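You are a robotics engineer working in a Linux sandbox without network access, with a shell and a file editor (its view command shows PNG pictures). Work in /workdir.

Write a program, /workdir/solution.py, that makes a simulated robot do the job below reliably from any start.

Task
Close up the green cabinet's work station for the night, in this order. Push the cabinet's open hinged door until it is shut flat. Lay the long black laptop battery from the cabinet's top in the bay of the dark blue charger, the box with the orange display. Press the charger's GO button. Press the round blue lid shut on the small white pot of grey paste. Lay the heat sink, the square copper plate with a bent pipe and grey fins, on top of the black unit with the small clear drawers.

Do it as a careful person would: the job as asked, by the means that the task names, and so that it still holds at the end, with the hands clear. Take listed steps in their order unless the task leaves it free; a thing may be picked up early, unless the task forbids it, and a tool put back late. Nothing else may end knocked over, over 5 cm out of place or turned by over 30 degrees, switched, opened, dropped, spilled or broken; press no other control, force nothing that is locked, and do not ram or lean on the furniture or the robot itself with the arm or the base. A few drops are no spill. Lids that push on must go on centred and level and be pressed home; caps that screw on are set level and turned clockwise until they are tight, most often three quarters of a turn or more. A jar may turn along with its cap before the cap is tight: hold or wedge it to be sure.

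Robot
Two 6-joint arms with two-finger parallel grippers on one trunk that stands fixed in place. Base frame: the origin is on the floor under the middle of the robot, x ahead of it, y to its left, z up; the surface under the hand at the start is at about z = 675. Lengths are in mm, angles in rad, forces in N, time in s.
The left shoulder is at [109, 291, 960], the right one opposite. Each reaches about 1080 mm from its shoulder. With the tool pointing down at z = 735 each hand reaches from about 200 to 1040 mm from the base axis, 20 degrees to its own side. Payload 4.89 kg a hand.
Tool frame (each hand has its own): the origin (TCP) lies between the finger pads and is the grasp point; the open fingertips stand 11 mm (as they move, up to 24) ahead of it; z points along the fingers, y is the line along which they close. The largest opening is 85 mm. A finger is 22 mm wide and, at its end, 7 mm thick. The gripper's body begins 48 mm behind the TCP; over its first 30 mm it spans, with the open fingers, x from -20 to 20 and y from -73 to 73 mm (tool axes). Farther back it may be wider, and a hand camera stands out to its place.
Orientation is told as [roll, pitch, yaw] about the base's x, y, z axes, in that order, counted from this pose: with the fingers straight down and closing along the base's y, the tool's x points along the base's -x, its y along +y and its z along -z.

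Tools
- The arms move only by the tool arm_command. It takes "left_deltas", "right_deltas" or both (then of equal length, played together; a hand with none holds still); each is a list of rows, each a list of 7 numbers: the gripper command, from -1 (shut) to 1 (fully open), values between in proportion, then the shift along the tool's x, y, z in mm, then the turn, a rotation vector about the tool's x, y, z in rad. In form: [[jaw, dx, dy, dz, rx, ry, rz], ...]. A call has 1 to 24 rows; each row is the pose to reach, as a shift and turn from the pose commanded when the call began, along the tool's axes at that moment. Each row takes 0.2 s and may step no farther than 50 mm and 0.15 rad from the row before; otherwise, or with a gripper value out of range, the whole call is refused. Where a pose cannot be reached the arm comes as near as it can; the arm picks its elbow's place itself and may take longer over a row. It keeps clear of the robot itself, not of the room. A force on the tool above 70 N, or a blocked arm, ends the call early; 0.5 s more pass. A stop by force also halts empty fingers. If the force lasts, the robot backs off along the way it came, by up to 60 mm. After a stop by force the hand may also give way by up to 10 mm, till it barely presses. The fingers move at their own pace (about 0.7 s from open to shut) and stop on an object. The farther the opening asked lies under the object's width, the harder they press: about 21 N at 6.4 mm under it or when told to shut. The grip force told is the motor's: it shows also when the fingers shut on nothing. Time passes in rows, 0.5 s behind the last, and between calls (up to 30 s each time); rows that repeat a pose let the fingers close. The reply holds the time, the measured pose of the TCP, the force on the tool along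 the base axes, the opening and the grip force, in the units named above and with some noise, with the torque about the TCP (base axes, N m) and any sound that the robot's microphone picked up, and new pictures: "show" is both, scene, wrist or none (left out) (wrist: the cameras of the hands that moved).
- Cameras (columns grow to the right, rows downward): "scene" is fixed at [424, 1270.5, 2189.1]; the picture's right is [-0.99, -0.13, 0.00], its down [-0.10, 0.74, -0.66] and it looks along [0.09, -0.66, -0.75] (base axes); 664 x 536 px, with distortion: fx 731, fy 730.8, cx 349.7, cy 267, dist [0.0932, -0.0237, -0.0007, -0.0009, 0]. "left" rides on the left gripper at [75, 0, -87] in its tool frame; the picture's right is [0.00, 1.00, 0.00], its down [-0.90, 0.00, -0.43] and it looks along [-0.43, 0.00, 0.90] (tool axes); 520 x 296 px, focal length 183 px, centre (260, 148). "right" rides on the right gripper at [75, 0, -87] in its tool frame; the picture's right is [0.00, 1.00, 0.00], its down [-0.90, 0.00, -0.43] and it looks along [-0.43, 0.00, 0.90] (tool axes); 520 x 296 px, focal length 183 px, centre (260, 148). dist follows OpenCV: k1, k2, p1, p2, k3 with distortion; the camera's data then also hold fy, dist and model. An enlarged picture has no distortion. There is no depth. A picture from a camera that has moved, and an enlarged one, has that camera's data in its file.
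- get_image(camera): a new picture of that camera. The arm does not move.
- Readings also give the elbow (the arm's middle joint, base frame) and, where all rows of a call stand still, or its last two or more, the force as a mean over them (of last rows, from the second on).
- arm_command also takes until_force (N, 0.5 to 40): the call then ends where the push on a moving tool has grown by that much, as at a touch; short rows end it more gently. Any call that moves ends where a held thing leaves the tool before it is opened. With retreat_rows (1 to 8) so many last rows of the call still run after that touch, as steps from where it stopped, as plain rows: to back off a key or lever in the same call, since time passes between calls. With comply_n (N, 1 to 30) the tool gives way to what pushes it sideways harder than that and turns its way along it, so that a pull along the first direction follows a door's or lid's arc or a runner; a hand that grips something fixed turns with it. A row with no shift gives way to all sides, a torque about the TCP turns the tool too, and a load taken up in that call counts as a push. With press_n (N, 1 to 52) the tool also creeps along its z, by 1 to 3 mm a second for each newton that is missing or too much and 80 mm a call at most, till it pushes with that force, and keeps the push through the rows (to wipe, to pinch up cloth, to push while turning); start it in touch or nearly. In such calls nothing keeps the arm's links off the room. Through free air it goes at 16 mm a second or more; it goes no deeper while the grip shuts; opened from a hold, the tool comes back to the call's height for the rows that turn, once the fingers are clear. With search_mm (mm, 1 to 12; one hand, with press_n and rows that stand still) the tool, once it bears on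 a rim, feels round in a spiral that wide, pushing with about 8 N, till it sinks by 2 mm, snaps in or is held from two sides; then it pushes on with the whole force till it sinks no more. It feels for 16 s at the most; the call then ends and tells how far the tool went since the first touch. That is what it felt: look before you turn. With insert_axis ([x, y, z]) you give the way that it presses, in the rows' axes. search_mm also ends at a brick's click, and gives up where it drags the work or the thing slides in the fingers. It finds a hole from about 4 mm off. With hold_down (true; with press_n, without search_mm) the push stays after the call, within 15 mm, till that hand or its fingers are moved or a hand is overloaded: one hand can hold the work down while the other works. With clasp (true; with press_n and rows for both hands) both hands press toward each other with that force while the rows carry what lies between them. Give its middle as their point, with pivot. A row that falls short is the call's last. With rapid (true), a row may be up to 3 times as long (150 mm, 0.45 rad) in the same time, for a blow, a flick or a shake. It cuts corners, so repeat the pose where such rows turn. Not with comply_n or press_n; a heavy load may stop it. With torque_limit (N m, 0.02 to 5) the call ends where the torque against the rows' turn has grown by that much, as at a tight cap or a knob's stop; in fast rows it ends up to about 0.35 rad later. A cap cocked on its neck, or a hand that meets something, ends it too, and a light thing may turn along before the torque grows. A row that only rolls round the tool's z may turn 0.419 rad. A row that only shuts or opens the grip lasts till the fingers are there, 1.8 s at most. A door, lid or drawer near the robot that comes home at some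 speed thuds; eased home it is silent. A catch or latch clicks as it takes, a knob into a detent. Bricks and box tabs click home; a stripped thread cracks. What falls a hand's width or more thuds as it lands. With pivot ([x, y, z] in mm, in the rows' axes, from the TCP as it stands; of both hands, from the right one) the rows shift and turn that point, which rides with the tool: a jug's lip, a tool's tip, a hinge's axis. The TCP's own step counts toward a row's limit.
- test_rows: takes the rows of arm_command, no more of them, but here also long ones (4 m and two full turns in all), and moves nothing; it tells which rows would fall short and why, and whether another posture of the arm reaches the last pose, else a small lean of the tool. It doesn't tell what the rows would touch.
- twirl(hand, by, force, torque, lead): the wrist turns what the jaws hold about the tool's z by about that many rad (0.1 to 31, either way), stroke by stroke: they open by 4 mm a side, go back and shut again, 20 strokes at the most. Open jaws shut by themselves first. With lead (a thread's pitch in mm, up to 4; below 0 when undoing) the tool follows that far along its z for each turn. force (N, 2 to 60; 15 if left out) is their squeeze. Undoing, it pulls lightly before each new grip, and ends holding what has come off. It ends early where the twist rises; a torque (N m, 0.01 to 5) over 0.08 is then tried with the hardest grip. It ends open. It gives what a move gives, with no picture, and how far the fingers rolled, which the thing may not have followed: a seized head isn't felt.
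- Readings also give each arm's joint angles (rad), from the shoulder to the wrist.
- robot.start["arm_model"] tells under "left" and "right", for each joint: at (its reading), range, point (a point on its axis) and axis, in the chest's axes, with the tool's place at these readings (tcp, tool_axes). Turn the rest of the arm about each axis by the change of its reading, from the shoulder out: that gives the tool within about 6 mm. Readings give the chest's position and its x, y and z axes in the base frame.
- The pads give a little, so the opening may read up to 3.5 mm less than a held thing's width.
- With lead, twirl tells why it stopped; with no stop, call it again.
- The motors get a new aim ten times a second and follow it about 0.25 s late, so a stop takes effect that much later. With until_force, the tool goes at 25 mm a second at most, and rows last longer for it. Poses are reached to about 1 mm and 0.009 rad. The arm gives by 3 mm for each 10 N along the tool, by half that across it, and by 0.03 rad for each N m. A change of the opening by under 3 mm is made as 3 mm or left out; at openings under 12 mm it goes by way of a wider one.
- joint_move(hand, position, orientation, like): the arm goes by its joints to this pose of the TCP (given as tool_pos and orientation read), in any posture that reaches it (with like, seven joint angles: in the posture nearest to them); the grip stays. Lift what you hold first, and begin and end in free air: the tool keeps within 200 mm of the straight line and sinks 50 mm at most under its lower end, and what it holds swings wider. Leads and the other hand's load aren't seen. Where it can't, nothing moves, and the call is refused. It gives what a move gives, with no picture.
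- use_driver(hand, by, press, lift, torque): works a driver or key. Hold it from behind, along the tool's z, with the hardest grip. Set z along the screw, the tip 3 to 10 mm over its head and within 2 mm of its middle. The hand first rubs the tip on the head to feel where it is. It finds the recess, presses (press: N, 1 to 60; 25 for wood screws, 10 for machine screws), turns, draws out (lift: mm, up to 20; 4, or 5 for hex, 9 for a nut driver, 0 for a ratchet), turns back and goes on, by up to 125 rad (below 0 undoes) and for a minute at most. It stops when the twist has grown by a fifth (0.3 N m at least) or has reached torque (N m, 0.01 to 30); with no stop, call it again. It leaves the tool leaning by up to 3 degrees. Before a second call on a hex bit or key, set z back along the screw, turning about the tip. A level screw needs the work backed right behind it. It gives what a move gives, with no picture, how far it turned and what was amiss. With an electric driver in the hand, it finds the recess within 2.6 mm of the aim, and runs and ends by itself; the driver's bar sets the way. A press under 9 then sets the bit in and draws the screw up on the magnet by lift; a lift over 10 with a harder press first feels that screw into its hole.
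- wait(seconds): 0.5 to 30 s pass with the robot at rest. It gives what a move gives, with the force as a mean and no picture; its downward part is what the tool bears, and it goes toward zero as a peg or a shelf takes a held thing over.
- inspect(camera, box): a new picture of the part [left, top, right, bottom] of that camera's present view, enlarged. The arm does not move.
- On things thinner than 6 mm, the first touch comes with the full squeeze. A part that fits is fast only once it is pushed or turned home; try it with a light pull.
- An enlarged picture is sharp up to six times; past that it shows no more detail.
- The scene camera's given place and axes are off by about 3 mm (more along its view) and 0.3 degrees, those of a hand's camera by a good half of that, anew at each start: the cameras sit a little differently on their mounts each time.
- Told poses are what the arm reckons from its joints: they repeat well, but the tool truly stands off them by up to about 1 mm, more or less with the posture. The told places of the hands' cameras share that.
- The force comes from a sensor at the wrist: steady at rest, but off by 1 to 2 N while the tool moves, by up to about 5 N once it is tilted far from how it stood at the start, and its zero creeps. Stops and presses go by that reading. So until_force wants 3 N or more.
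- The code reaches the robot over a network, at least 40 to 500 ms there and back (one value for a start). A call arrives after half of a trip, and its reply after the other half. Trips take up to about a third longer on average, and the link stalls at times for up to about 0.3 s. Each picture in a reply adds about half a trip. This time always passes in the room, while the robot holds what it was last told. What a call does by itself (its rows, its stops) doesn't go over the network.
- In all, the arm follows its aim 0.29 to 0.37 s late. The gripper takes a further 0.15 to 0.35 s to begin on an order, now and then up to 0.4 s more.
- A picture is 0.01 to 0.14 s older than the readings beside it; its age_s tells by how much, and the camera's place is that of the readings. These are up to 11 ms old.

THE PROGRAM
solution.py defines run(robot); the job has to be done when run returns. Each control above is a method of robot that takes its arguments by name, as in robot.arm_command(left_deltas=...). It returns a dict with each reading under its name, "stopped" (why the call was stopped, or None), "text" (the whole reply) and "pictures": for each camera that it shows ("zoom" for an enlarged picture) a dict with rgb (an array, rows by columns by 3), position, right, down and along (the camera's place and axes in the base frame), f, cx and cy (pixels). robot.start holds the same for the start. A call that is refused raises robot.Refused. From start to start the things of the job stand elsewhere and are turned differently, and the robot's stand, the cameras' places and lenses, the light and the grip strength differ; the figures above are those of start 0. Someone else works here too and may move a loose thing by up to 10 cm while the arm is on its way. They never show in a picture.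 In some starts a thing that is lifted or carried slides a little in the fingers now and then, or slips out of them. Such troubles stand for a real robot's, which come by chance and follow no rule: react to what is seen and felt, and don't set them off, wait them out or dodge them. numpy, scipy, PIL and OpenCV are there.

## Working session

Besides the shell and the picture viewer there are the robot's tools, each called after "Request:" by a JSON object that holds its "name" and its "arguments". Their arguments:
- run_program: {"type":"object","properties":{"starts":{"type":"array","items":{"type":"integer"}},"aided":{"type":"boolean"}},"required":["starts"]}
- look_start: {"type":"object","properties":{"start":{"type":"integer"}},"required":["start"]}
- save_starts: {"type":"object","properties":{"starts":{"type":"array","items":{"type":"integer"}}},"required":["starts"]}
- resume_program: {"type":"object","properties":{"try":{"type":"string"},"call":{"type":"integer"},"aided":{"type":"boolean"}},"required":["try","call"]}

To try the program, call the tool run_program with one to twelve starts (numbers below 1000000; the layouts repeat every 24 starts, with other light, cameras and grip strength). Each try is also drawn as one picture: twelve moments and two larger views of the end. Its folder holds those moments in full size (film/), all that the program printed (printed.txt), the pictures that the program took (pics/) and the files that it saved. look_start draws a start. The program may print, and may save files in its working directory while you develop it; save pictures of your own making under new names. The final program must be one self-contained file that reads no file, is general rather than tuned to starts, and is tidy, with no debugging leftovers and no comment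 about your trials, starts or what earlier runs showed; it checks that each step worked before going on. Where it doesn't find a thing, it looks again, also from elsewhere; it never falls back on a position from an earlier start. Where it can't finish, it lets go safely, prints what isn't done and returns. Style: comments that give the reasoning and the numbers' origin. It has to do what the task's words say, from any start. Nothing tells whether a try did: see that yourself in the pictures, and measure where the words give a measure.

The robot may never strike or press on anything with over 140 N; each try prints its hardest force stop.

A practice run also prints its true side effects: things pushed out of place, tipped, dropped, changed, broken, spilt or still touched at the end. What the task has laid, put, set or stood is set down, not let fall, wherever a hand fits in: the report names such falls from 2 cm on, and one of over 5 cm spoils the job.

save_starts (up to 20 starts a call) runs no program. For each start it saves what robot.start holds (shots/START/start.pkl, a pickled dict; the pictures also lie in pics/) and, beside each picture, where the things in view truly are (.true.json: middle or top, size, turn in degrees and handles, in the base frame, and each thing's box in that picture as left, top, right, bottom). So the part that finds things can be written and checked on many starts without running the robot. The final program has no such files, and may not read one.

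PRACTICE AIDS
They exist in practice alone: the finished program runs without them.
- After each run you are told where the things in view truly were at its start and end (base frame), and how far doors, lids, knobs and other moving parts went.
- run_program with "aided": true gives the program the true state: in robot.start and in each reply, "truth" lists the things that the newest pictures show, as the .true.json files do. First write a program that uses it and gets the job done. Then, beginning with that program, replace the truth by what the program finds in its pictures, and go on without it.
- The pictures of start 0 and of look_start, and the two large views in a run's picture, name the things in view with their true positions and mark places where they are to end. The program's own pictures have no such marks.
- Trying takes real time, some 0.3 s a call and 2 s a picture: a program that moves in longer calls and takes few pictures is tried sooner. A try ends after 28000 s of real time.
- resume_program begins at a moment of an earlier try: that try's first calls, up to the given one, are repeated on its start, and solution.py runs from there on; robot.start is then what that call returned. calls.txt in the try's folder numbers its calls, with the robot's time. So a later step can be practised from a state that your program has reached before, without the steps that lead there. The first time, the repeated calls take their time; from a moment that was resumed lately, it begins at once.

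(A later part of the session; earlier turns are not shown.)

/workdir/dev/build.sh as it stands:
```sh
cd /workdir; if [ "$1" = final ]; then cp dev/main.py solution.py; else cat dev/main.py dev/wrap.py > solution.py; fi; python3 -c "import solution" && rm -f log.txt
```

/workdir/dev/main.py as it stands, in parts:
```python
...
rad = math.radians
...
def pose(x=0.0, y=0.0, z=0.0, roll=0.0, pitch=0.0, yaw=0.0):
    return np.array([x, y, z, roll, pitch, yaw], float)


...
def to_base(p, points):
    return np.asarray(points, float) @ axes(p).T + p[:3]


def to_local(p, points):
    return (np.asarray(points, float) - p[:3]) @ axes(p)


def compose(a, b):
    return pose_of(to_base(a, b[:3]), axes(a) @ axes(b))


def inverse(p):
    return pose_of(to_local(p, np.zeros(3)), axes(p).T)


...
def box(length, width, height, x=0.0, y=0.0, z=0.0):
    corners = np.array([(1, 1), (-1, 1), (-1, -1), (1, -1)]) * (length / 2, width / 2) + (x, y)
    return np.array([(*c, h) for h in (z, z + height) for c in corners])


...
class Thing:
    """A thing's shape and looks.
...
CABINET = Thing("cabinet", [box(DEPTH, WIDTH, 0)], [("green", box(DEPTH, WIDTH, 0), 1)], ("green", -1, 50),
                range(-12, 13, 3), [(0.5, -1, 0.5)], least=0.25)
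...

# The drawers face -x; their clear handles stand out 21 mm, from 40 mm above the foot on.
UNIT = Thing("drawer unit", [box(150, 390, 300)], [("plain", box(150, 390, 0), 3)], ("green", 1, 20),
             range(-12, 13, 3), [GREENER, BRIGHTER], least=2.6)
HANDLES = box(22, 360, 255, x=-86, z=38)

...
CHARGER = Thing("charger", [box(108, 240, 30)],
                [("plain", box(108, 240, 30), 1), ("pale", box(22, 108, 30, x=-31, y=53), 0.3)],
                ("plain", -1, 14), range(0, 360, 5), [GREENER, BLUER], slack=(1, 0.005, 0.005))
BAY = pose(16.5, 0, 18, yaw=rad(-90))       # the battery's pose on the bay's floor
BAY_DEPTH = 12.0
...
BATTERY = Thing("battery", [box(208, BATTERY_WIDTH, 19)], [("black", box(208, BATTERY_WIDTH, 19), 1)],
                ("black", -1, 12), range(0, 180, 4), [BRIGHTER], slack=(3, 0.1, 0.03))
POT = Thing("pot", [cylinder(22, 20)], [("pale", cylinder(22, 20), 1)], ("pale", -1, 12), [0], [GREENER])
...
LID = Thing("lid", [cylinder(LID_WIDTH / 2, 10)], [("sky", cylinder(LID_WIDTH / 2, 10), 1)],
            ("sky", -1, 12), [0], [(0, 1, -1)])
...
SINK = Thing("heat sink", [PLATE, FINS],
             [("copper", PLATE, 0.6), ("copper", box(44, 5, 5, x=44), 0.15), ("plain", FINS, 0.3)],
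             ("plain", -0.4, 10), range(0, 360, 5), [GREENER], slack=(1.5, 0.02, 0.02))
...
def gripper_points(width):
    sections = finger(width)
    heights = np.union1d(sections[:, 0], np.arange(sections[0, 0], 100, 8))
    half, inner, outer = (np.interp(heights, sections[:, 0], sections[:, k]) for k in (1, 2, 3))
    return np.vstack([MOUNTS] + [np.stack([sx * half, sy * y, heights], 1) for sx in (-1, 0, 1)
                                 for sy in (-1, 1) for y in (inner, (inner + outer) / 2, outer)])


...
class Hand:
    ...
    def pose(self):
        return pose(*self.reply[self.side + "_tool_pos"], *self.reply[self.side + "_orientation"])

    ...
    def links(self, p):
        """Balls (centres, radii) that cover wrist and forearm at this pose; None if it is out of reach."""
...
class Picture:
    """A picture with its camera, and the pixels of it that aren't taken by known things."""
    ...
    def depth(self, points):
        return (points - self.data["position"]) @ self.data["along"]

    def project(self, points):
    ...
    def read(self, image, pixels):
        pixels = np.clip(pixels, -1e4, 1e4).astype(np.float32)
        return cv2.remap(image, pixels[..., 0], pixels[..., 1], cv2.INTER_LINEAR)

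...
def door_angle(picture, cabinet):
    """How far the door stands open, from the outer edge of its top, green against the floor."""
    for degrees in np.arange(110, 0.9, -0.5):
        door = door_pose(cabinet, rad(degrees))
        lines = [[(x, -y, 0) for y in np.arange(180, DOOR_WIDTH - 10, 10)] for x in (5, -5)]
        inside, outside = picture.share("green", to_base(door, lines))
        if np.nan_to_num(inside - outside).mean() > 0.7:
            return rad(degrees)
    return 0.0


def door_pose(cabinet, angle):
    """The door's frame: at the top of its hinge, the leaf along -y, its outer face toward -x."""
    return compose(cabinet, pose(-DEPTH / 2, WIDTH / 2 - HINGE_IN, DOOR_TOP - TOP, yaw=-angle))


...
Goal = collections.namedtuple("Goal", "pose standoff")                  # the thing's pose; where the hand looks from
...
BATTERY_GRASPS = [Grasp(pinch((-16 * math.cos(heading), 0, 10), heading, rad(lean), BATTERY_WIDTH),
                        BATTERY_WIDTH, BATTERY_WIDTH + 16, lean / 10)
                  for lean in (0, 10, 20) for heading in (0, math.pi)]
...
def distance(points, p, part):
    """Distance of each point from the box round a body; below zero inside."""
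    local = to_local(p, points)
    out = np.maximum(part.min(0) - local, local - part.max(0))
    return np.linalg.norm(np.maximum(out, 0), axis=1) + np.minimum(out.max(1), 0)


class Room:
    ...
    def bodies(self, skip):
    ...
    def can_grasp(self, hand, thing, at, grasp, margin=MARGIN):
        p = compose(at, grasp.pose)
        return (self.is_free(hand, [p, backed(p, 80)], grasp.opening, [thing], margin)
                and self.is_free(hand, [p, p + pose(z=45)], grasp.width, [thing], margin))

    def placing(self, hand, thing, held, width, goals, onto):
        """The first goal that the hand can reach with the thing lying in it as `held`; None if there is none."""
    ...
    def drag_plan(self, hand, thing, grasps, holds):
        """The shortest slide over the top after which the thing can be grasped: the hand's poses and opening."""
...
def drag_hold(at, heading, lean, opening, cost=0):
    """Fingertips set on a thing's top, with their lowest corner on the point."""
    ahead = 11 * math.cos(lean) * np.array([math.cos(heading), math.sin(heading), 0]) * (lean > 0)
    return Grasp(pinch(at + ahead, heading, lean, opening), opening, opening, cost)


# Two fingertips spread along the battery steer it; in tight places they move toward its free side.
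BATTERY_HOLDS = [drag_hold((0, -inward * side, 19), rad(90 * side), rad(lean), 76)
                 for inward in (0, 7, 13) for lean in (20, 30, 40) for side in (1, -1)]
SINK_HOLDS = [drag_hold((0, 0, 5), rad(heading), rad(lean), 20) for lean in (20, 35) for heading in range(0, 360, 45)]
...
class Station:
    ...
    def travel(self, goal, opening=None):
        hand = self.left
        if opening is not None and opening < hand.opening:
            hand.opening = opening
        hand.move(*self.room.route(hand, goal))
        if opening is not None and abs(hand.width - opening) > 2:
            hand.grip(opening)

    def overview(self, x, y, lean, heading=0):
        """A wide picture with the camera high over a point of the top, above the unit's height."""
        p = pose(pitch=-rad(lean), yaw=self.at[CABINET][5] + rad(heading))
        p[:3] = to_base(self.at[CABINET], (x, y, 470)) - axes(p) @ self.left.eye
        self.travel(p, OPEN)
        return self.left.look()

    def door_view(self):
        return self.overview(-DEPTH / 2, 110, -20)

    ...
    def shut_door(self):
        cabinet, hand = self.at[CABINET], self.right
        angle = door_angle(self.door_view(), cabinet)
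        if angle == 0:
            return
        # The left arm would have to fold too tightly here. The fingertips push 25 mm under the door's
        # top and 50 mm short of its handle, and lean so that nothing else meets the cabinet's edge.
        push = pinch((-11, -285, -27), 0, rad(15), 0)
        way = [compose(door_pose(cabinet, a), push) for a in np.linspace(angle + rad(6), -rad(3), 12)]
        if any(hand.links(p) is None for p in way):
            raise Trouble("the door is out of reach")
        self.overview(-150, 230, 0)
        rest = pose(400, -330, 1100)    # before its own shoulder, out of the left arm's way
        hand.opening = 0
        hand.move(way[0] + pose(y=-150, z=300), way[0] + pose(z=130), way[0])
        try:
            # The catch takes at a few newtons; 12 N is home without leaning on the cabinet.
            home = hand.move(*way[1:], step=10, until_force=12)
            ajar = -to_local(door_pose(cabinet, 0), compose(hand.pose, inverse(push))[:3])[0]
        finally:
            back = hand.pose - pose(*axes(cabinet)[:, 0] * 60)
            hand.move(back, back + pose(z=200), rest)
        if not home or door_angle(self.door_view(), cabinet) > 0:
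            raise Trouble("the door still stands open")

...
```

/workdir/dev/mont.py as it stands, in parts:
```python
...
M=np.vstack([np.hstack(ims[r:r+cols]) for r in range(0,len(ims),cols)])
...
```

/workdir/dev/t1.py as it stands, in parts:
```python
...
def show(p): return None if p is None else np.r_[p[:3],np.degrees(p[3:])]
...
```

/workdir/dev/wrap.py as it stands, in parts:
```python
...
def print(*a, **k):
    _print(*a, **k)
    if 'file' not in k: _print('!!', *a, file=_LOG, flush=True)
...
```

```bash
cd /workdir; cut -c1-230 runs/009_start1/log.txt | head -90
```

```text
1 find_furniture>look get_image {'camera': 'left'}
2 find_furniture>look get_image {'camera': 'right'}
3 find_furniture get_image {'camera': 'scene'}
      search cabinet [758.0 44.0 675.0 0.0 0.0 0.0] 
4 2.0 find_furniture>overview>travel>move 4 [637.4 223.0 1057.8 0.0 0.1 0.0] F [0.5, -0.4, 0.0] w 85.2 0.1 
5 find_furniture>overview>look get_image {'camera': 'left'}
6 3.7 find_furniture>overview>travel>move 4 [616.0 174.5 1106.2 -0.1 -30.0 0.1] F [0.7, -0.8, -1.0] w 85.2 0.0 
7 find_furniture>overview>look get_image {'camera': 'left'}
      fit cabinet [766.1 46.1 675.0 -0.1 -0.0 -0.2] 
      search drawer unit [925.8 -158.5 675.0 0.0 0.0 -0.2] 
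8 find_furniture>look inspect {'camera': 'left', 'box': [0, 71, 245, 211]}
      fit drawer unit [918.6 -151.5 675.6 -0.1 0.0 -0.3] 
9 6.3 shut_door>door_view>overview>travel>move 7 [518.6 157.2 1037.8 0.1 19.7 -0.1] F [0.3, 0.4, 0.7] w 85.2 0.0 
10 shut_door>door_view>overview>look get_image {'camera': 'left'}
11 8.2 shut_door>overview>travel>move 5 [692.3 276.3 1056.8 0.2 0.7 -0.2] F [0.1, 0.0, -0.4] w 85.2 0.0 
12 shut_door>overview>look get_image {'camera': 'left'}
13 12.3 shut_door>move 16 [356.0 167.4 649.3 0.0 -15.1 -22.3] F [0.5, -0.5, 0.6] w 0.0 26.5 
14 17.9 shut_door>move 22 [460.6 139.8 648.3 -0.2 -14.8 1.1] F [-2.1, -1.8, -0.6] w 0.0 26.7 TOUCH heard: click
15 22.6 shut_door>move 19 [403.7 -331.9 1099.1 0.2 -0.1 0.8] F [0.1, -0.4, -0.6] w 0.0 26.0 
16 24.5 shut_door>door_view>overview>travel>move 5 [518.9 156.5 1036.9 0.1 19.8 -0.3] F [0.4, 0.3, 0.9] w 85.2 0.0 
17 shut_door>door_view>overview>look get_image {'camera': 'left'}
!! shut the door: the door still stands open
18 25.9 recover>move 2 [535.6 156.5 1083.1 0.0 19.9 -0.3] F [0.3, 0.4, 0.6] w 85.2 0.1 
19 27.0 shut_door>door_view>overview>travel>move 2 [519.0 157.1 1037.9 0.0 20.0 -0.3] F [0.4, 0.3, 0.8] w 85.2 0.0 
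20 shut_door>door_view>overview>look get_image {'camera': 'left'}
21 28.8 seat_battery>survey>overview>travel>move 4 [646.4 227.0 1058.0 0.0 0.1 -0.2] F [0.1, -0.3, 0.0] w 85.2 0.1 
22 seat_battery>survey>overview>look get_image {'camera': 'left'}
      search charger [641.1 49.1 675.0 0.0 0.0 -0.2] err [ 3.1 -0.9  0. ] yaw -90.0 tilt 0
      search battery [800.9 -6.5 675.0 0.0 0.0 83.8] err [-10.1  -3.5  -1.5] yaw 91.0 tilt 4
      search pot [731.8 221.3 675.0 0.0 0.0 -0.2] err [ 0.8 -0.7  0. ] yaw -101.0 tilt 0
      search lid [702.2 318.9 675.0 0.0 0.0 -0.2] err [ 2.2 -1.1  0. ] yaw -90.0 tilt 0
      search heat sink [939.3 215.5 675.0 0.0 0.0 19.8] err [ 4.2 -1.9  0.5] yaw 21.0 tilt 0
23 32.2 seat_battery>locate>travel>move 6 [666.9 48.3 879.2 0.2 0.1 -0.2] F [0.2, -0.3, 0.4] w 85.2 0.0 
24 seat_battery>locate>measure>look inspect {'camera': 'left', 'box': [132, 22, 386, 167]}
      search charger [640.5 48.5 675.0 0.0 0.0 -0.2] err [ 2.5 -1.5  0. ] yaw -90.0 tilt 0
      fit charger [640.0 48.2 675.4 -0.2 -0.1 -0.1] err [ 2.  -1.8  0.4] yaw -90.0 tilt 0
25 34.4 seat_battery>locate>travel>move 4 [744.2 -5.8 843.6 -0.1 -29.9 0.3] F [0.6, -0.6, -0.4] w 85.2 0.1 
26 seat_battery>locate>measure>look inspect {'camera': 'left', 'box': [135, 24, 376, 161]}
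      search battery [803.0 -4.5 675.0 0.0 0.0 83.8] err [-8.  -1.5 -1.5] yaw 91.0 tilt 4
      fit battery [812.9 -3.8 676.5 5.9 0.2 90.8] err [ 2.9 -0.7 -0. ] yaw 91.0 tilt 4
!! lay the battery in the charger: the battery can't be reached where it lies
27 35.9 recover>move 2 [719.2 -6.1 886.6 -0.1 -30.1 0.3] F [0.5, -1.3, -0.5] w 85.2 0.1 
28 38.1 seat_battery>survey>overview>travel>move 7 [645.8 226.6 1057.6 -0.3 -0.4 0.0] F [0.0, -0.2, -0.2] w 85.2 0.0 
29 seat_battery>survey>overview>look get_image {'camera': 'left'}
      search charger [638.6 49.1 675.0 0.0 0.0 -0.2] err [ 0.6 -0.9  0. ] yaw -90.0 tilt 0
      search battery [803.4 -4.0 675.0 0.0 0.0 83.8] err [-7.6 -1.  -1.5] yaw 91.0 tilt 4
      search pot [731.8 221.3 675.0 0.0 0.0 -0.2] err [ 0.8 -0.7  0. ] yaw -101.0 tilt 0
      search lid [699.7 318.9 675.0 0.0 0.0 -0.2] err [-0.3 -1.1  0. ] yaw -90.0 tilt 0
      search heat sink [936.8 215.5 675.0 0.0 0.0 19.8] err [ 1.7 -1.9  0.5] yaw 21.0 tilt 0
30 41.5 seat_battery>locate>travel>move 6 [659.3 36.5 878.8 0.1 0.4 -30.1] F [0.1, -0.3, 0.2] w 85.2 0.2 
31 seat_battery>locate>measure>look inspect {'camera': 'left', 'box': [95, 0, 429, 190]}
      search charger [640.0 48.5 675.0 0.0 0.0 -0.2] err [ 2.  -1.5  0. ] yaw -90.0 tilt 0
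      fit charger [639.5 48.1 675.1 -0.1 0.0 -0.1] err [ 1.5 -1.9  0.1] yaw -90.0 tilt 0
32 43.7 seat_battery>locate>travel>move 4 [753.0 24.6 843.2 0.0 -29.9 -30.1] F [0.7, -0.6, -0.2] w 85.2 0.0 
33 seat_battery>locate>measure>look inspect {'camera': 'left', 'box': [149, 17, 387, 152]}
      search battery [807.5 -4.0 675.0 0.0 0.0 87.8] err [-3.5 -1.  -1.5] yaw 91.0 tilt 4
      fit battery [812.6 -3.5 676.3 6.0 0.7 90.5] err [ 2.6 -0.4 -0.2] yaw 91.0 tilt 4
!! lay the battery in the charger: the battery can't be reached where it lies
34 45.2 recover>move 2 [732.0 37.2 886.3 0.1 -30.1 -30.1] F [0.6, -1.1, -0.5] w 85.2 0.0 
35 47.6 seat_battery>survey>overview>travel>move 8 [646.5 226.0 1057.5 -0.3 0.1 -0.2] F [0.4, -0.3, 0.1] w 85.2 0.0 
36 seat_battery>survey>overview>look get_image {'camera': 'left'}
      search charger [638.6 49.1 675.0 0.0 0.0 -0.2] err [ 0.6 -0.9  0. ] yaw -90.0 tilt 0
      search battery [800.9 -4.0 675.0 0.0 0.0 83.8] err [-10.1  -1.   -1.5] yaw 91.0 tilt 4
      search pot [731.8 221.3 675.0 0.0 0.0 -0.2] err [ 0.8 -0.7  0. ] yaw -101.0 tilt 0
      search lid [702.2 318.9 675.0 0.0 0.0 -0.2] err [ 2.2 -1.1  0. ] yaw -90.0 tilt 0
      search heat sink [936.8 215.5 675.0 0.0 0.0 19.8] err [ 1.7 -1.9  0.5] yaw 21.0 tilt 0
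37 51.1 seat_battery>locate>travel>move 6 [661.0 62.2 879.5 0.1 0.0 30.0] F [0.1, -0.2, 0.3] w 85.2 0.1 
38 seat_battery>locate>measure>look inspect {'camera': 'left', 'box': [90, 0, 421, 188]}
      search charger [640.0 48.5 675.0 0.0 0.0 -0.2] err [ 2.  -1.5  0. ] yaw -90.0 tilt 0
      fit charger [640.6 49.0 675.0 -0.1 -0.0 -0.0] err [ 2.6 -1.   0. ] yaw -90.0 tilt 0
39 53.3 seat_battery>locate>travel>move 4 [751.6 -32.3 843.3 0.2 -29.7 30.0] F [0.7, -1.1, -0.5] w 85.2 0.1 
40 seat_battery>locate>measure>look inspect {'camera': 'left', 'box': [102, 0, 382, 159]}
      search battery [807.0 -4.0 675.0 0.0 0.0 87.8] err [-4.  -1.  -1.5] yaw 91.0 tilt 4
      fit battery [813.3 -3.7 675.7 5.9 -0.1 91.0] err [ 3.3 -0.7 -0.9] yaw 91.0 tilt 4
!! lay the battery in the charger: the battery can't be reached where it lies
41 54.8 recover>move 2 [729.3 -44.8 885.4 0.1 -29.9 30.0] F [0.5, -0.8, -0.9] w 85.2 0.1 
42 57.2 seat_battery>survey>overview>travel>move 8 [645.7 226.0 1058.7 0.0 -0.4 -0.2] F [0.1, -0.3, 0.2] w 85.2 0.2 
43 seat_battery>survey>overview>look get_image {'camera': 'left'}
      search charger [638.6 49.1 675.0 0.0 0.0 -0.2] err [ 0.6 -0.9  0. ] yaw -90.0 tilt 0
      search battery [800.9 -6.5 675.0 0.0 0.0 83.8] err [-10.1  -3.5  -1.5] yaw 91.0 tilt 4
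      search pot [731.8 221.3 675.0 0.0 0.0 -0.2] err [ 0.8 -0.7  0. ] yaw -101.0 tilt 0
      search lid [702.2 318.9 675.0 0.0 0.0 -0.2] err [ 2.2 -1.1  0. ] yaw -90.0 tilt 0
      search heat sink [936.8 215.5 675.0 0.0 0.0 19.8] err [ 1.7 -1.9  0.5] yaw 21.0 tilt 0
44 60.7 seat_battery>locate>travel>move 6 [664.1 49.3 879.2 0.0 0.5 -0.1] F [0.2, 0.0, -0.3] w 85.2 0.2 
45 seat_battery>locate>measure>look inspect {'camera': 'left', 'box': [132, 23, 385, 167]}
      search charger [640.0 48.5 675.0 0.0 0.0 -0.2] err [ 2.  -1.5  0. ] yaw -90.0 tilt 0
      fit charger [640.0 48.2 675.1 -0.2 -0.0 -0.1] err [ 2.  -1.7  0.1] yaw -90.0 tilt 0
46 62.9 seat_battery>locate>travel>move 4 [743.2 -6.8 843.2 0.0 -29.9 -0.1] F [0.8, -0.7, 0.1] w 85.2 0.0 
47 seat_battery>locate>measure>look inspect {'camera': 'left', 'box': [136, 25, 376, 162]}
      search battery [807.0 -4.5 675.0 0.0 0.0 87.8] err [-4.  -1.5 -1.5] yaw 91.0 tilt 4
```

```bash
cd /workdir; cat dev/vis.py dev/mont.py; cat > dev/show.py <<'E'
import sys, pickle, cv2, numpy as np
sys.path.insert(0,'/workdir/dev')
import main as M
def draw(d, things, scale=2):
    pic = M.Picture(d)
    img = cv2.resize(d['rgb'], None, fx=scale, fy=scale, interpolation=cv2.INTER_CUBIC).copy()
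    for parts, p, col in things:
        for part in parts:
            pts = M.to_base(p, part)
            n=len(pts)//2
            def line(a,b):
                l = np.linspace(a,b,12)
                if (pic.depth(l)<10).any(): l=l[pic.depth(l)>10]
                if len(l)<2: return
                px = (pic.project(l)+0.5)*scale-0.5
                cv2.polylines(img,[(np.clip(px,-5000,5000)*16).astype(np.int32)],False,col,1,cv2.LINE_AA,shift=4)
            for k in range(n):
                line(pts[k],pts[(k+1)%n]); line(pts[n+k],pts[n+(k+1)%n])
                if n<6: line(pts[k],pts[n+k])
    return img
TH={t.name:t for t in (M.CABINET,M.UNIT,M.CHARGER,M.BATTERY,M.POT,M.LID,M.SINK)}
def mont(imgs, cols):
    h=max(i.shape[0] for i in imgs); w=max(i.shape[1] for i in imgs)
    rows=-(-len(imgs)//cols); out=np.zeros((rows*h,cols*w,3),np.uint8)
    for k,i in enumerate(imgs): out[k//cols*h:k//cols*h+i.shape[0],k%cols*w:k%cols*w+i.shape[1]]=i
    return out
if __name__=='__main__':
    # show.py out cols scale files...   (draws what the program believed before the picture)
    out,cols,scale=sys.argv[1],int(sys.argv[2]),float(sys.argv[3])
    imgs=[]
    for f in sys.argv[4:]:
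        plain=f.endswith('!'); f=f.rstrip('!')
        d=pickle.load(open(f,'rb'))
        th=[] if plain else [(TH[n].parts,p,(255,0,255)) for n,p in d.get('at',{}).items()]
        if d.get('load') and not plain: th.append((TH[d['load'][0]].parts,M.compose(d['hand'],d['load'][1]),(255,255,0)))
        s=scale*520/d['rgb'].shape[1]
        im=draw(d,th,s); cv2.putText(im,f.split('/')[-2][:12]+'/'+f.split('/')[-1],(4,14),0,0.45,(255,255,255),1); imgs.append(im)
    cv2.imwrite(out,mont(imgs,cols)[...,::-1])
E
python3 dev/show.py pics/a.png 2 1.5 runs/009_start1/p007.pkl runs/009_start1/p008.pkl runs/009_start1/p010.pkl runs/009_start1/p017.pkl runs/009_start1/p022.pkl runs/009_start1/p033.pkl
```

```text
import numpy as np, cv2, pickle
def project(c,P):
    d=np.asarray(P,float)-c['position']
    z=d@c['along']; x=d@c['right']/z; y=d@c['down']/z
    if c.get('dist') is not None:
        k1,k2,p1,p2,k3=c['dist']; r2=x*x+y*y; g=1+k1*r2+k2*r2*r2+k3*r2**3
        x,y=x*g+2*p1*x*y+p2*(r2+2*x*x), y*g+p1*(r2+2*y*y)+2*p2*x*y
    return np.stack([c['cx']+c['f']*x, c['cy']+c.get('fy',c['f'])*y],-1)
def ortho(c,z,x0,x1,y0,y1,res,grid=0):
    xs=np.arange(x0,x1,res); ys=np.arange(y0,y1,res)
    X,Y=np.meshgrid(xs,ys,indexing='ij')
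    uv=project(c,np.stack([X,Y,np.full_like(X,z)],-1)).astype(np.float32)
    im=cv2.remap(c['rgb'],uv[...,0]-.5,uv[...,1]-.5,cv2.INTER_CUBIC)[...,::-1].copy()
    if grid:
        for x in range(int(np.ceil(x0/grid)*grid),int(x1),grid):
            r=int(round((x-x0)/res)); im[r,::4]=(0,255,255); cv2.putText(im,str(x),(0,r),0,.35,(0,255,255))
        for y in range(int(np.ceil(y0/grid)*grid),int(y1),grid):
            r=int(round((y-y0)/res)); im[::4,r]=(0,255,255); cv2.putText(im,str(y),(r,10),0,.35,(0,255,255))
    return im
def L(f): return pickle.load(open(f,'rb'))
import sys,cv2,numpy as np
out,cols,sc=sys.argv[1],int(sys.argv[2]),float(sys.argv[3])
ims=[cv2.imread(f) for f in sys.argv[4:]]
h=max(i.shape[0] for i in ims); w=max(i.shape[1] for i in ims)
ims=[cv2.copyMakeBorder(i,0,h-i.shape[0],0,w-i.shape[1],0) for i in ims]
while len(ims)%cols: ims.append(np.zeros_like(ims[0]))
M=np.vstack([np.hstack(ims[r:r+cols]) for r in range(0,len(ims),cols)])
cv2.imwrite(out,cv2.resize(M,None,fx=sc,fy=sc,interpolation=cv2.INTER_CUBIC if sc>1 else cv2.INTER_AREA))
```

View /workdir/pics/a.png

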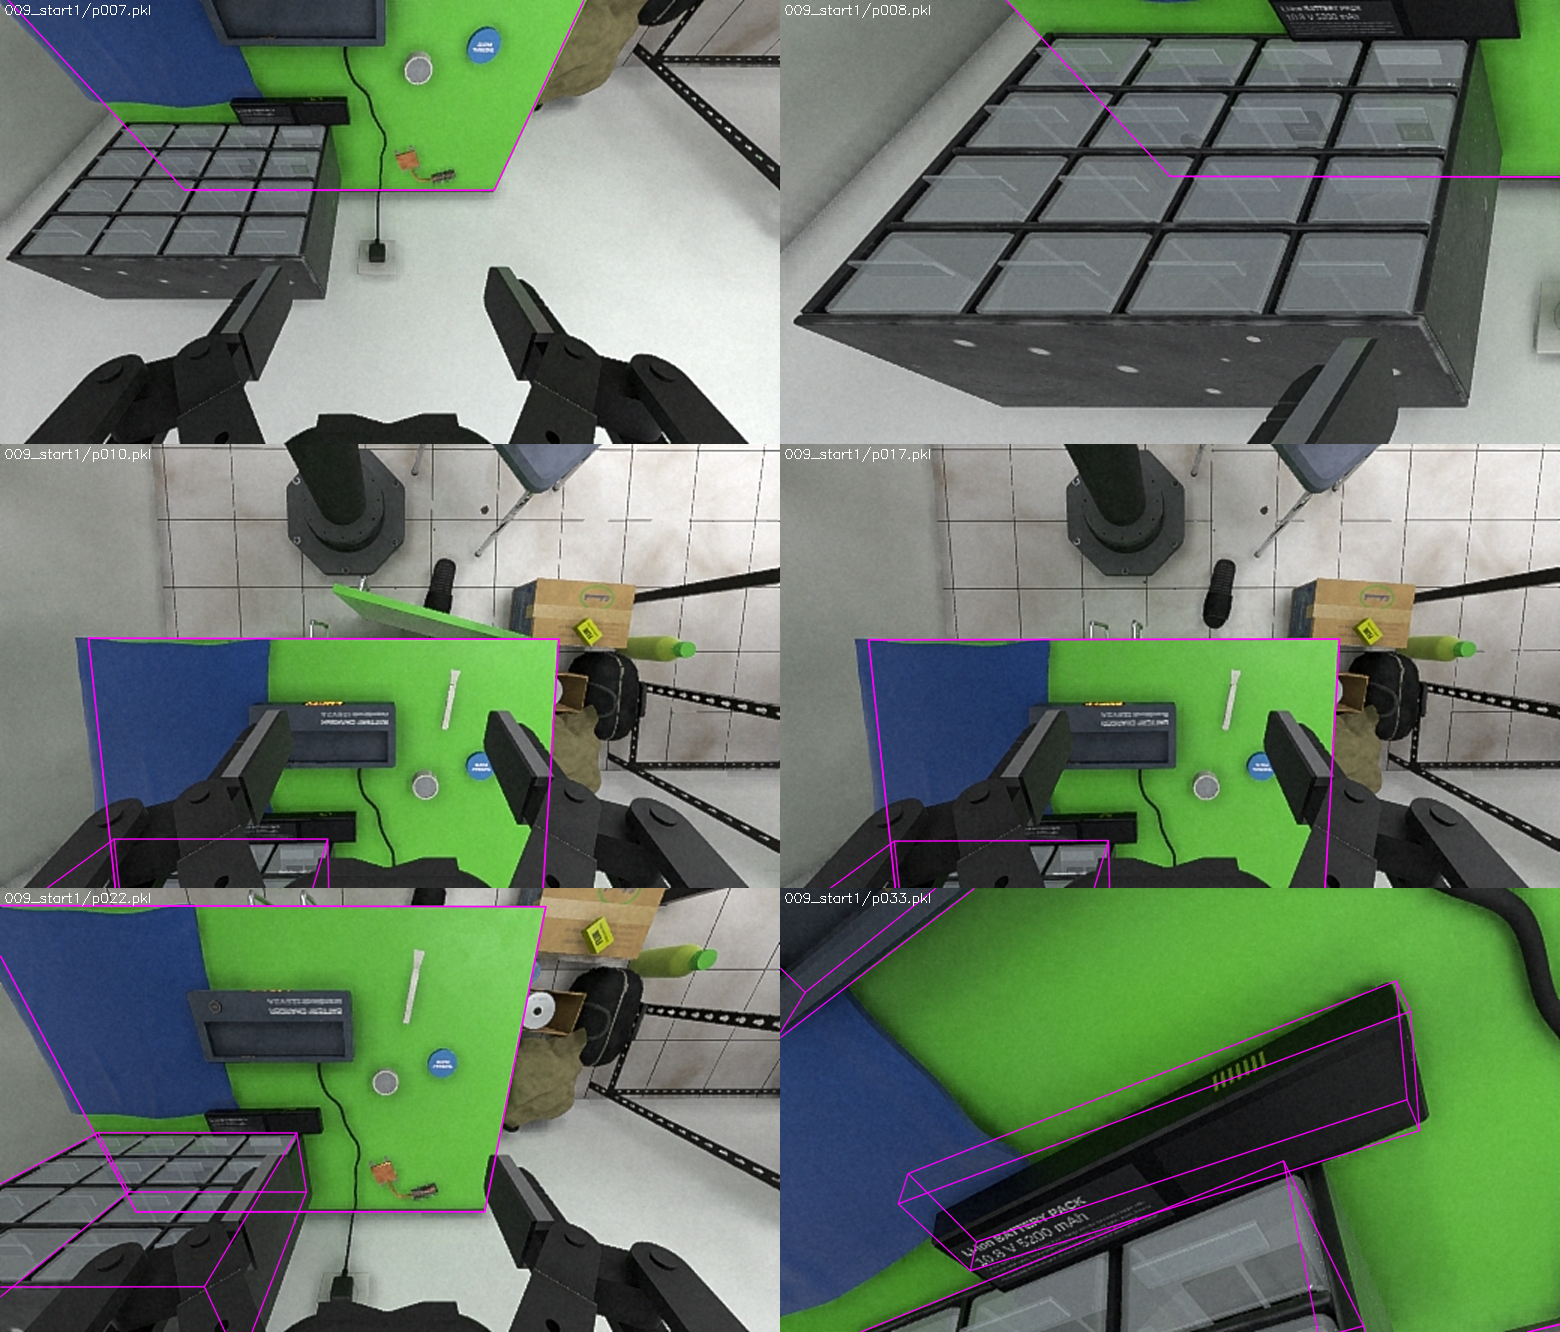

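```bash
cd /workdir; python3 - <<'E'
import sys,pickle,json,glob,numpy as np,cv2
sys.path.insert(0,'dev'); import main as M, show as S
d=pickle.load(open('runs/009_start1/p017.pkl','rb'))
for t in d['truth']: print(t)
print(np.degrees(M.door_angle(M.Picture(d), d['at']['cabinet'])))
at=d['at']
imgs=[]
for k in (5,7,8,22):
    d=pickle.load(open('runs/009_start1/p%03d.pkl'%k,'rb'))
    imgs.append(S.draw(d,[(M.UNIT.parts,at['drawer unit'],(255,0,255)),(M.UNIT.parts+[M.HANDLES],M.pose(920,-140,675),(255,255,0))],1.5*520/d['rgb'].shape[1]))
cv2.imwrite('pics/a.png',S.mont(imgs,2)[...,::-1])
E
```

```text
{'name': 'green cabinet left door', 'centre': [485.0, 238.0, 341.0], 'handles': [[443.0, 91.0, 530.0]], 'moves': 'turns', 'axis': [0.0, 0.0, -1.0], 'pivot': [477.0, 427.0, 0.0], 'now': -0.0, 'shut_open': [0.0, 100.0]}
{'name': 'high-capacity spare battery', 'centre': [811.0, -3.0, 686.0], 'size': [208.0, 50.0, 19.0], 'yaw': 91.0, 'tilt': 4, 'foot_top_z': [675.0, 698.0]}
{'name': 'battery charger bay', 'top': [655.0, 50.0, 693.0], 'size': [212.0, 54.0], 'yaw': -90.0}
{'name': 'charge button', 'centre': [606.0, -30.0, 707.0], 'handles': [[606.0, -30.0, 709.0]], 'moves': 'slides', 'axis': [0.0, 0.0, -1.0], 'now': -0.0, 'shut_open': [0.0, 2.0]}
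{'name': 'thermal paste pot', 'centre': [731.0, 222.0, 685.0], 'size': [44.0, 44.0, 20.0], 'yaw': -101.0, 'tilt': 0, 'foot_top_z': [675.0, 695.0]}
{'name': 'copper heat sink', 'centre': [950.0, 260.0, 680.0], 'size': [130.0, 115.0, 12.0], 'yaw': 21.0, 'tilt': 0, 'foot_top_z': [674.0, 686.0]}
{'name': 'small parts cabinet top', 'top': [920.0, -140.0, 975.0], 'size': [388.0, 148.0], 'yaw': -90.0}
{'name': 'battery charger', 'centre': [638.0, 50.0, 690.0], 'size': [240.0, 108.0, 30.0], 'yaw': -90.0, 'tilt': 0, 'foot_top_z': [675.0, 706.0]}
{'name': 'plastic paste spreader', 'centre': [583.0, 264.0, 678.0], 'size': [105.0, 16.0, 6.0], 'yaw': -10.0, 'tilt': 0, 'foot_top_z': [675.0, 681.0]}
{'name': 'paste pot lid', 'centre': [700.0, 320.0, 680.0], 'size': [49.0, 49.0, 10.0], 'yaw': -90.0, 'tilt': 0, 'foot_top_z': [675.0, 685.0]}
{'name': 'top left small parts cabinet drawer', 'centre': [915.0, 5.0, 923.0], 'handles': [[832.0, 5.0, 938.0]], 'moves': 'slides', 'axis': [-1.0, 0.0, 0.0], 'now': 0.0, 'shut_open': [0.0, 125.0]}
1.0
```

View /workdir/pics/a.png

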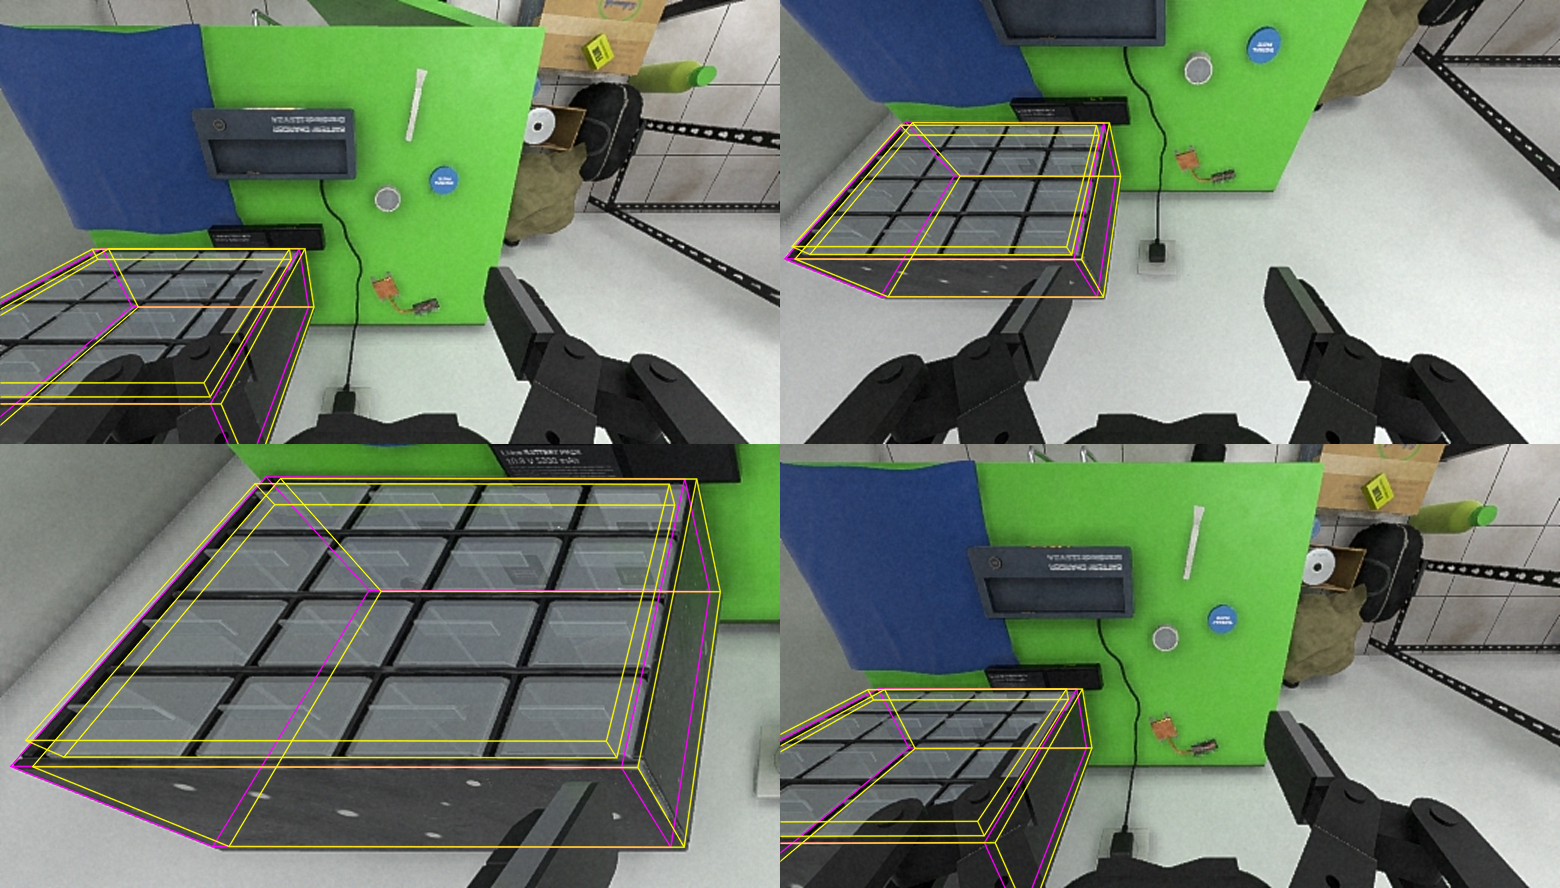

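```bash
cd /workdir; python3 - <<'E'
import re
s=open('dev/main.py').read()
s=s.replace('''# The drawers face -x; their clear handles stand out 21 mm, from 40 mm above the foot on.
UNIT = Thing("drawer unit", [box(150, 390, 300)], [("plain", box(150, 390, 0), 3)], ("green", 1, 20),''','''# The drawers face -x; their clear handles stand out 16 mm, from 40 mm above the foot on.
UNIT = Thing("drawer unit", [box(160, 400, 300)], [("plain", box(160, 400, 0), 3)], ("green", 1, 20),''')
s=s.replace("HANDLES = box(22, 360, 255, x=-86, z=38)","HANDLES = box(16, 360, 240, x=-88, z=40)")
open('dev/main.py','w').write(s)
E
cat > dev/t2.py <<'E'
# offline planner test on the saved layouts
import sys,pickle,json,glob,numpy as np,time
sys.path.insert(0,'/workdir/dev'); import main as M
from main import *
class R: pass
def truth(s):
    T={}
    for f in glob.glob(f'/workdir/shots/{s}/pics/*.true.json'):
        j=json.load(open(f)); j=j if isinstance(j,list) else j.get('things', j)
        for t in j: T[t['name']]=t
    return T
def station(s):
    r=R(); r.start=pickle.load(open(f'/workdir/shots/{s}/start.pkl','rb'))
    st=Station(r); T=truth(s)
    c=T['battery charger']; dy=T['green cabinet left door']['pivot'][1]-527
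    at=st.at
    at[CABINET]=pose(762.5,150+dy,675); at[UNIT]=pose(920,-40+dy,675)
    at[CHARGER]=pose(*c['centre'][:2],675,yaw=rad(c['yaw']+90))
    b=T['high-capacity spare battery']; at[BATTERY]=pose(*b['centre'][:2],b['centre'][2]-9.5,yaw=rad(b['yaw']%180))
    at[POT]=pose(*T['thermal paste pot']['centre'][:2],675); at[LID]=pose(*T['paste pot lid']['centre'][:2],675)
    h=T['copper heat sink']; p=pose(*h['centre'][:2],675,yaw=rad(h['yaw'])); p[:3]=to_base(p,(-28.5,-35,0)); at[SINK]=p
    return st,T,dy
def f(p): return '['+' '.join('%.0f'%v for v in np.r_[p[:3],np.degrees(p[3:])])+']'
if __name__=='__main__':
  for s in map(int,sys.argv[1:]):
    st,T,dy=station(s); room,hand=st.room,st.left
    bay=compose(st.at[CHARGER],BAY)
    goals=[Goal(compose(bay,pose(yaw=t)),(-35,0,BAY_DEPTH+12)) for t in (0,math.pi)]
    gs=[g for g in BATTERY_GRASPS if room.placing(hand,BATTERY,inverse(g.pose),g.width,goals,CHARGER)]
    ok=[f(g.pose) for g in gs if room.can_grasp(hand,BATTERY,st.at[BATTERY],g)]
    msg=''
    if not ok:
        t=time.time()
        holds=[f(h.pose) for h in BATTERY_HOLDS if room.can_grasp(hand,BATTERY,st.at[BATTERY],h)]
        try:
            poses,_=room.drag_plan(hand,BATTERY,gs,BATTERY_HOLDS); msg=f(poses[0])+'->'+f(poses[-1]-poses[0])
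        except Trouble as e: msg='FAIL'
        msg+=' holds %d  %.1fs'%(len(holds),time.time()-t)
    print(s,dy,f(st.at[BATTERY]-pose(y=dy)),len(gs),ok[:1],msg)
E
python3 dev/t2.py $(seq 0 23)
```

```text
Traceback (most recent call last):
  File "/workdir/dev/t2.py", line 26, in <module>
    st,T,dy=station(s); room,hand=st.room,st.left
            ~~~~~~~^^^
  File "/workdir/dev/t2.py", line 15, in station
    c=T['battery charger']; dy=T['green cabinet left door']['pivot'][1]-527
      ~^^^^^^^^^^^^^^^^^^^
KeyError: 'battery charger'
```

```bash
cd /workdir; ls shots/0/pics; head -c 600 shots/0/pics/*scene.true.json; cat dev/summ.py
```

```text
000_left.json
000_left.png
000_left.true.json
000_right.json
000_right.png
000_right.true.json
000_scene.json
000_scene.png
000_scene.true.json
{"time_s": 0.0, "things": [{"name": "green cabinet left door", "centre": [436.0, 343.0, 341.0], "handles": [[357.0, 211.0, 530.0]], "moves": "turns", "axis": [0.0, 0.0, -1.0], "pivot": [477.0, 527.0, 0.0], "now": 15.0, "shut_open": [0.0, 100.0], "box": [362, 344, 429, 547]}, {"name": "high-capacity spare battery", "centre": [780.0, 115.0, 689.0], "size": [208.0, 50.0, 19.0], "yaw": -91.0, "tilt": 8, "foot_top_z": [675.0, 702.0], "box": [251, 273, 287, 340]}, {"name": "battery charger bay", "top": [655.0, 150.0, 693.0], "size": [212.0, 54.0], "yaw": -90.0}, {"name": "charge button", "centre": [import json,pickle,glob
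for s in range(40):
    T={}
    for c in ['scene','left','right']:
        for t in json.load(open(f'shots/{s}/pics/000_{c}.true.json'))['things']:
            T.setdefault(t['name'],t)
    d=pickle.load(open(f'shots/{s}/start.pkl','rb'))
    print('==',s,'L',d['left_tool_pos'],'R',d['right_tool_pos'],'cam',d['pictures']['scene']['position'],d['chest position'], d['pictures']['left']['f'])
    for n,t in T.items():
        print('   ',n[:24],{k:v for k,v in t.items() if k not in('name','box','moves','axis','shut_open')})
```

```bash
cd /workdir; python3 - <<'E'
import sys; sys.path.insert(0,'dev')
import t2
for s in range(40):
    T=t2.truth(s)
    miss=[n for n in ['battery charger','battery charger bay','charge button','green cabinet left door','high-capacity spare battery','thermal paste pot','paste pot lid','copper heat sink'] if n not in T]
    if miss: print(s,miss)
print(t2.truth(0).keys())
E
```

```text
0 ['battery charger', 'paste pot lid']
1 ['battery charger', 'paste pot lid']
2 ['battery charger', 'paste pot lid']
3 ['battery charger', 'paste pot lid']
4 ['battery charger', 'paste pot lid']
5 ['battery charger', 'paste pot lid']
6 ['battery charger', 'paste pot lid']
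7 ['battery charger', 'paste pot lid']
8 ['battery charger', 'paste pot lid']
9 ['battery charger', 'paste pot lid']
10 ['battery charger', 'paste pot lid']
11 ['battery charger', 'paste pot lid']
12 ['battery charger', 'paste pot lid']
13 ['battery charger', 'paste pot lid']
14 ['battery charger', 'paste pot lid']
15 ['battery charger', 'paste pot lid']
16 ['battery charger', 'paste pot lid']
17 ['battery charger', 'paste pot lid']
18 ['battery charger', 'paste pot lid']
19 ['battery charger', 'paste pot lid']
20 ['battery charger', 'paste pot lid']
21 ['battery charger', 'paste pot lid']
22 ['battery charger', 'paste pot lid']
23 ['battery charger', 'paste pot lid']
24 ['battery charger', 'paste pot lid']
25 ['battery charger', 'paste pot lid']
26 ['battery charger', 'paste pot lid']
27 ['battery charger', 'paste pot lid']
28 ['battery charger', 'paste pot lid']
29 ['battery charger', 'paste pot lid']
30 ['battery charger', 'paste pot lid']
31 ['battery charger', 'paste pot lid']
32 ['battery charger', 'paste pot lid']
33 ['battery charger', 'paste pot lid']
34 ['battery charger', 'paste pot lid']
35 ['battery charger', 'charge button', 'paste pot lid']
36 ['battery charger', 'paste pot lid']
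37 ['battery charger', 'paste pot lid']
38 ['battery charger', 'paste pot lid']
39 ['battery charger', 'paste pot lid']
dict_keys(['green cabinet left door', 'high-capacity spare battery', 'battery charger bay', 'charge button', 'thermal paste pot', 'copper heat sink', 'small parts cabinet top'])
```

```bash
cd /workdir; python3 - <<'E'
s=open('dev/t2.py').read()
s=s.replace("c=T['battery charger']; dy","c=T['battery charger bay']; dy")
s=s.replace("at[CHARGER]=pose(*c['centre'][:2],675,yaw=rad(c['yaw']+90))","at[CHARGER]=compose(pose(*c['top'][:2],675,yaw=rad(c['yaw']+90)),pose(-16.5))")
s=s.replace("pose(*T['paste pot lid']['centre'][:2],675)","pose(700,420+dy,675)")
open('dev/t2.py','w').write(s)
E
python3 dev/t2.py $(seq 0 23)
```

```text
0 0.0 [780 115 680 0 0 89] 6 [] [786 115 715 0 -20 -1]->[-20 11 0 0 0 10] holds 9  0.4s
1 -100.0 [811 97 676 0 0 91] 6 [] [801 -3 713 0 -30 1]->[-39 16 0 0 0 20] holds 2  1.1s
2 50.0 [797 133 674 0 0 66] 6 [] [799 182 711 0 -30 -24]->[0 50 0 0 0 0] holds 7  0.7s
3 0.0 [813 87 678 0 0 90] 6 [] [800 87 714 0 -40 -0]->[-50 38 0 0 0 10] holds 1  1.6s
4 -100.0 [797 133 674 0 0 66] 6 [] [799 32 711 0 -30 -24]->[0 50 0 0 0 0] holds 7  0.7s
5 -50.0 [797 133 674 0 0 66] 6 [] [799 82 711 0 -30 -24]->[0 50 0 0 0 0] holds 7  0.7s
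6 0.0 [786 120 678 0 0 71] 6 [] [789 119 714 0 -30 -19]->[-20 11 0 0 0 30] holds 8  0.9s
7 0.0 [828 189 674 0 0 6] 6 ['[-23 0 33 0 -20 0]'] 
8 -100.0 [803 139 678 0 0 95] 6 [] [799 39 715 0 -30 5]->[-10 20 0 0 0 0] holds 4  0.1s
9 -100.0 [797 133 674 0 0 66] 6 [] [799 32 711 0 -30 -24]->[0 50 0 0 0 0] holds 7  0.7s
10 -100.0 [880 198 674 0 0 6] 6 [] [881 92 710 0 -20 -84]->[-22 20 0 0 0 -20] holds 9  0.5s
11 0.0 [779 116 678 0 0 84] 6 [] [785 115 713 0 -20 -6]->[-20 21 0 0 0 10] holds 9  0.5s
12 -50.0 [944 191 674 0 0 175] 6 [] FAIL holds 0  0.1s
13 0.0 [797 133 674 0 0 66] 6 [] [799 132 711 0 -30 -24]->[10 50 0 0 0 0] holds 7  0.7s
14 0.0 [782 99 678 0 0 96] 6 [] [788 100 713 0 -20 6]->[-20 21 0 0 0 10] holds 9  0.5s
15 0.0 [763 96 678 0 0 90] 6 [] [769 96 713 0 -20 -0]->[-0 22 0 0 0 20] holds 9  0.6s
16 50.0 [797 133 674 0 0 66] 6 [] [799 182 711 0 -30 -24]->[0 50 0 0 0 0] holds 7  0.7s
17 0.0 [788 107 678 0 0 101] 6 [] [791 108 714 0 -30 11]->[-20 10 0 0 0 10] holds 8  0.3s
18 -100.0 [763 152 680 0 0 108] 6 ['[16 0 31 0 -0 180]'] 
19 -50.0 [797 133 674 0 0 66] 6 [] [799 82 711 0 -30 -24]->[0 50 0 0 0 0] holds 7  0.7s
20 -50.0 [751 83 678 0 0 83] 6 ['[-23 0 33 0 -20 0]'] 
21 -50.0 [794 82 678 0 0 102] 6 [] [790 31 714 0 -30 12]->[-30 40 0 0 0 0] holds 5  0.7s
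22 -50.0 [802 110 676 0 0 97] 6 [] [795 59 713 0 -40 7]->[-40 20 0 0 0 0] holds 3  0.5s
23 -100.0 [797 133 674 0 0 66] 6 [] [799 32 711 0 -30 -24]->[0 50 0 0 0 0] holds 7  0.7s
```

```bash
cd /workdir; cat > dev/why.py <<'E'
import sys; sys.path.insert(0,'/workdir/dev')
from t2 import *
def why(st,p,opening,skip):
    hand=st.left; links=hand.links(p)
    if links is None: return 'unreachable'
    out=[]
    pts=to_base(p,gripper_points(opening))
    for k,(q,part) in enumerate(st.room.bodies(skip)):
        a=(distance(links[0],q,part)-links[1]); b=distance(pts,q,part)
        if a.min()<8: out.append('body%d link%d %.0f'%(k,a.argmin()//8,a.min()))
        if b.min()<8: out.append('body%d grip%s %.0f'%(k,np.round(gripper_points(opening)[b.argmin()]),b.min()))
    return out
if __name__=='__main__':
    st,T,dy=station(12)
    for h in BATTERY_HOLDS[:6]:
        p=compose(st.at[BATTERY],h.pose); print(f(p),why(st,p,h.opening,[BATTERY]))
E
python3 dev/why.py
```

```text
[944 135 710 0 -20 -95] ['body2 grip[-20.  74. 100.] 4', 'body3 grip[55. 18. 82.] 0']
[944 147 710 0 -20 85] unreachable
[944 138 711 0 -30 -95] ['body2 grip[-20.  74. 100.] 2']
[944 144 711 0 -30 85] unreachable
[944 141 711 0 -40 -95] ['body2 grip[-20.  74. 100.] 1']
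[944 141 711 0 -40 85] unreachable
```

```bash
cd /workdir; python3 - <<'E'
s=open('dev/main.py').read()
s=s.replace('''BATTERY_HOLDS = [drag_hold((0, -inward * side, 19), rad(90 * side), rad(lean), 76)
                 for inward in (0, 7, 13) for lean in (20, 30, 40) for side in (1, -1)]''','''BATTERY_HOLDS = [drag_hold((along, -inward * side, 19), rad(90 * side), rad(lean), 76)
                 for inward in (0, 7, 13) for along in (0, 25, -25) for lean in (20, 30, 40) for side in (1, -1)]''')
s=s.replace('''    """How far the door stands open, from the outer edge of its top, green against the floor."""
    for degrees in np.arange(110, 0.9, -0.5):''','''    """How far the door stands open, from the outer edge of its top, green against the floor.

    Under 2.5 degrees that edge can't be told from the cabinet's own, and the angle is given as zero.
    """
    for degrees in np.arange(110, 2.4, -0.5):''')
s=s.replace('''        angle = door_angle(self.door_view(), cabinet)
        if angle == 0:
            return
''','''        angle = door_angle(self.door_view(), cabinet)
''')
s=s.replace('''            ajar = -to_local(door_pose(cabinet, 0), compose(hand.pose, inverse(push))[:3])[0]
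''','')
s=s.replace('''        self.overview(-150, 230, 0)
        rest =''','''        self.travel(self.left.pose + pose(170, 120, 20))
        rest =''')
open('dev/main.py','w').write(s)
E
python3 dev/t2.py 1 3 10 12; sh dev/build.sh
```

```text
1 -100.0 [811 97 676 0 0 91] 6 [] [801 -3 713 0 -30 1]->[-39 16 0 0 0 20] holds 6  1.3s
3 0.0 [813 87 678 0 0 90] 6 [] [800 87 714 0 -40 -0]->[-50 38 0 0 0 10] holds 3  1.6s
10 -100.0 [880 198 674 0 0 6] 6 [] [881 92 710 0 -20 -84]->[-22 20 0 0 0 -20] holds 26  0.9s
12 -50.0 [944 191 674 0 0 175] 6 [] [919 145 710 0 -20 -95]->[3 48 0 0 0 -20] holds 8  0.5s
```

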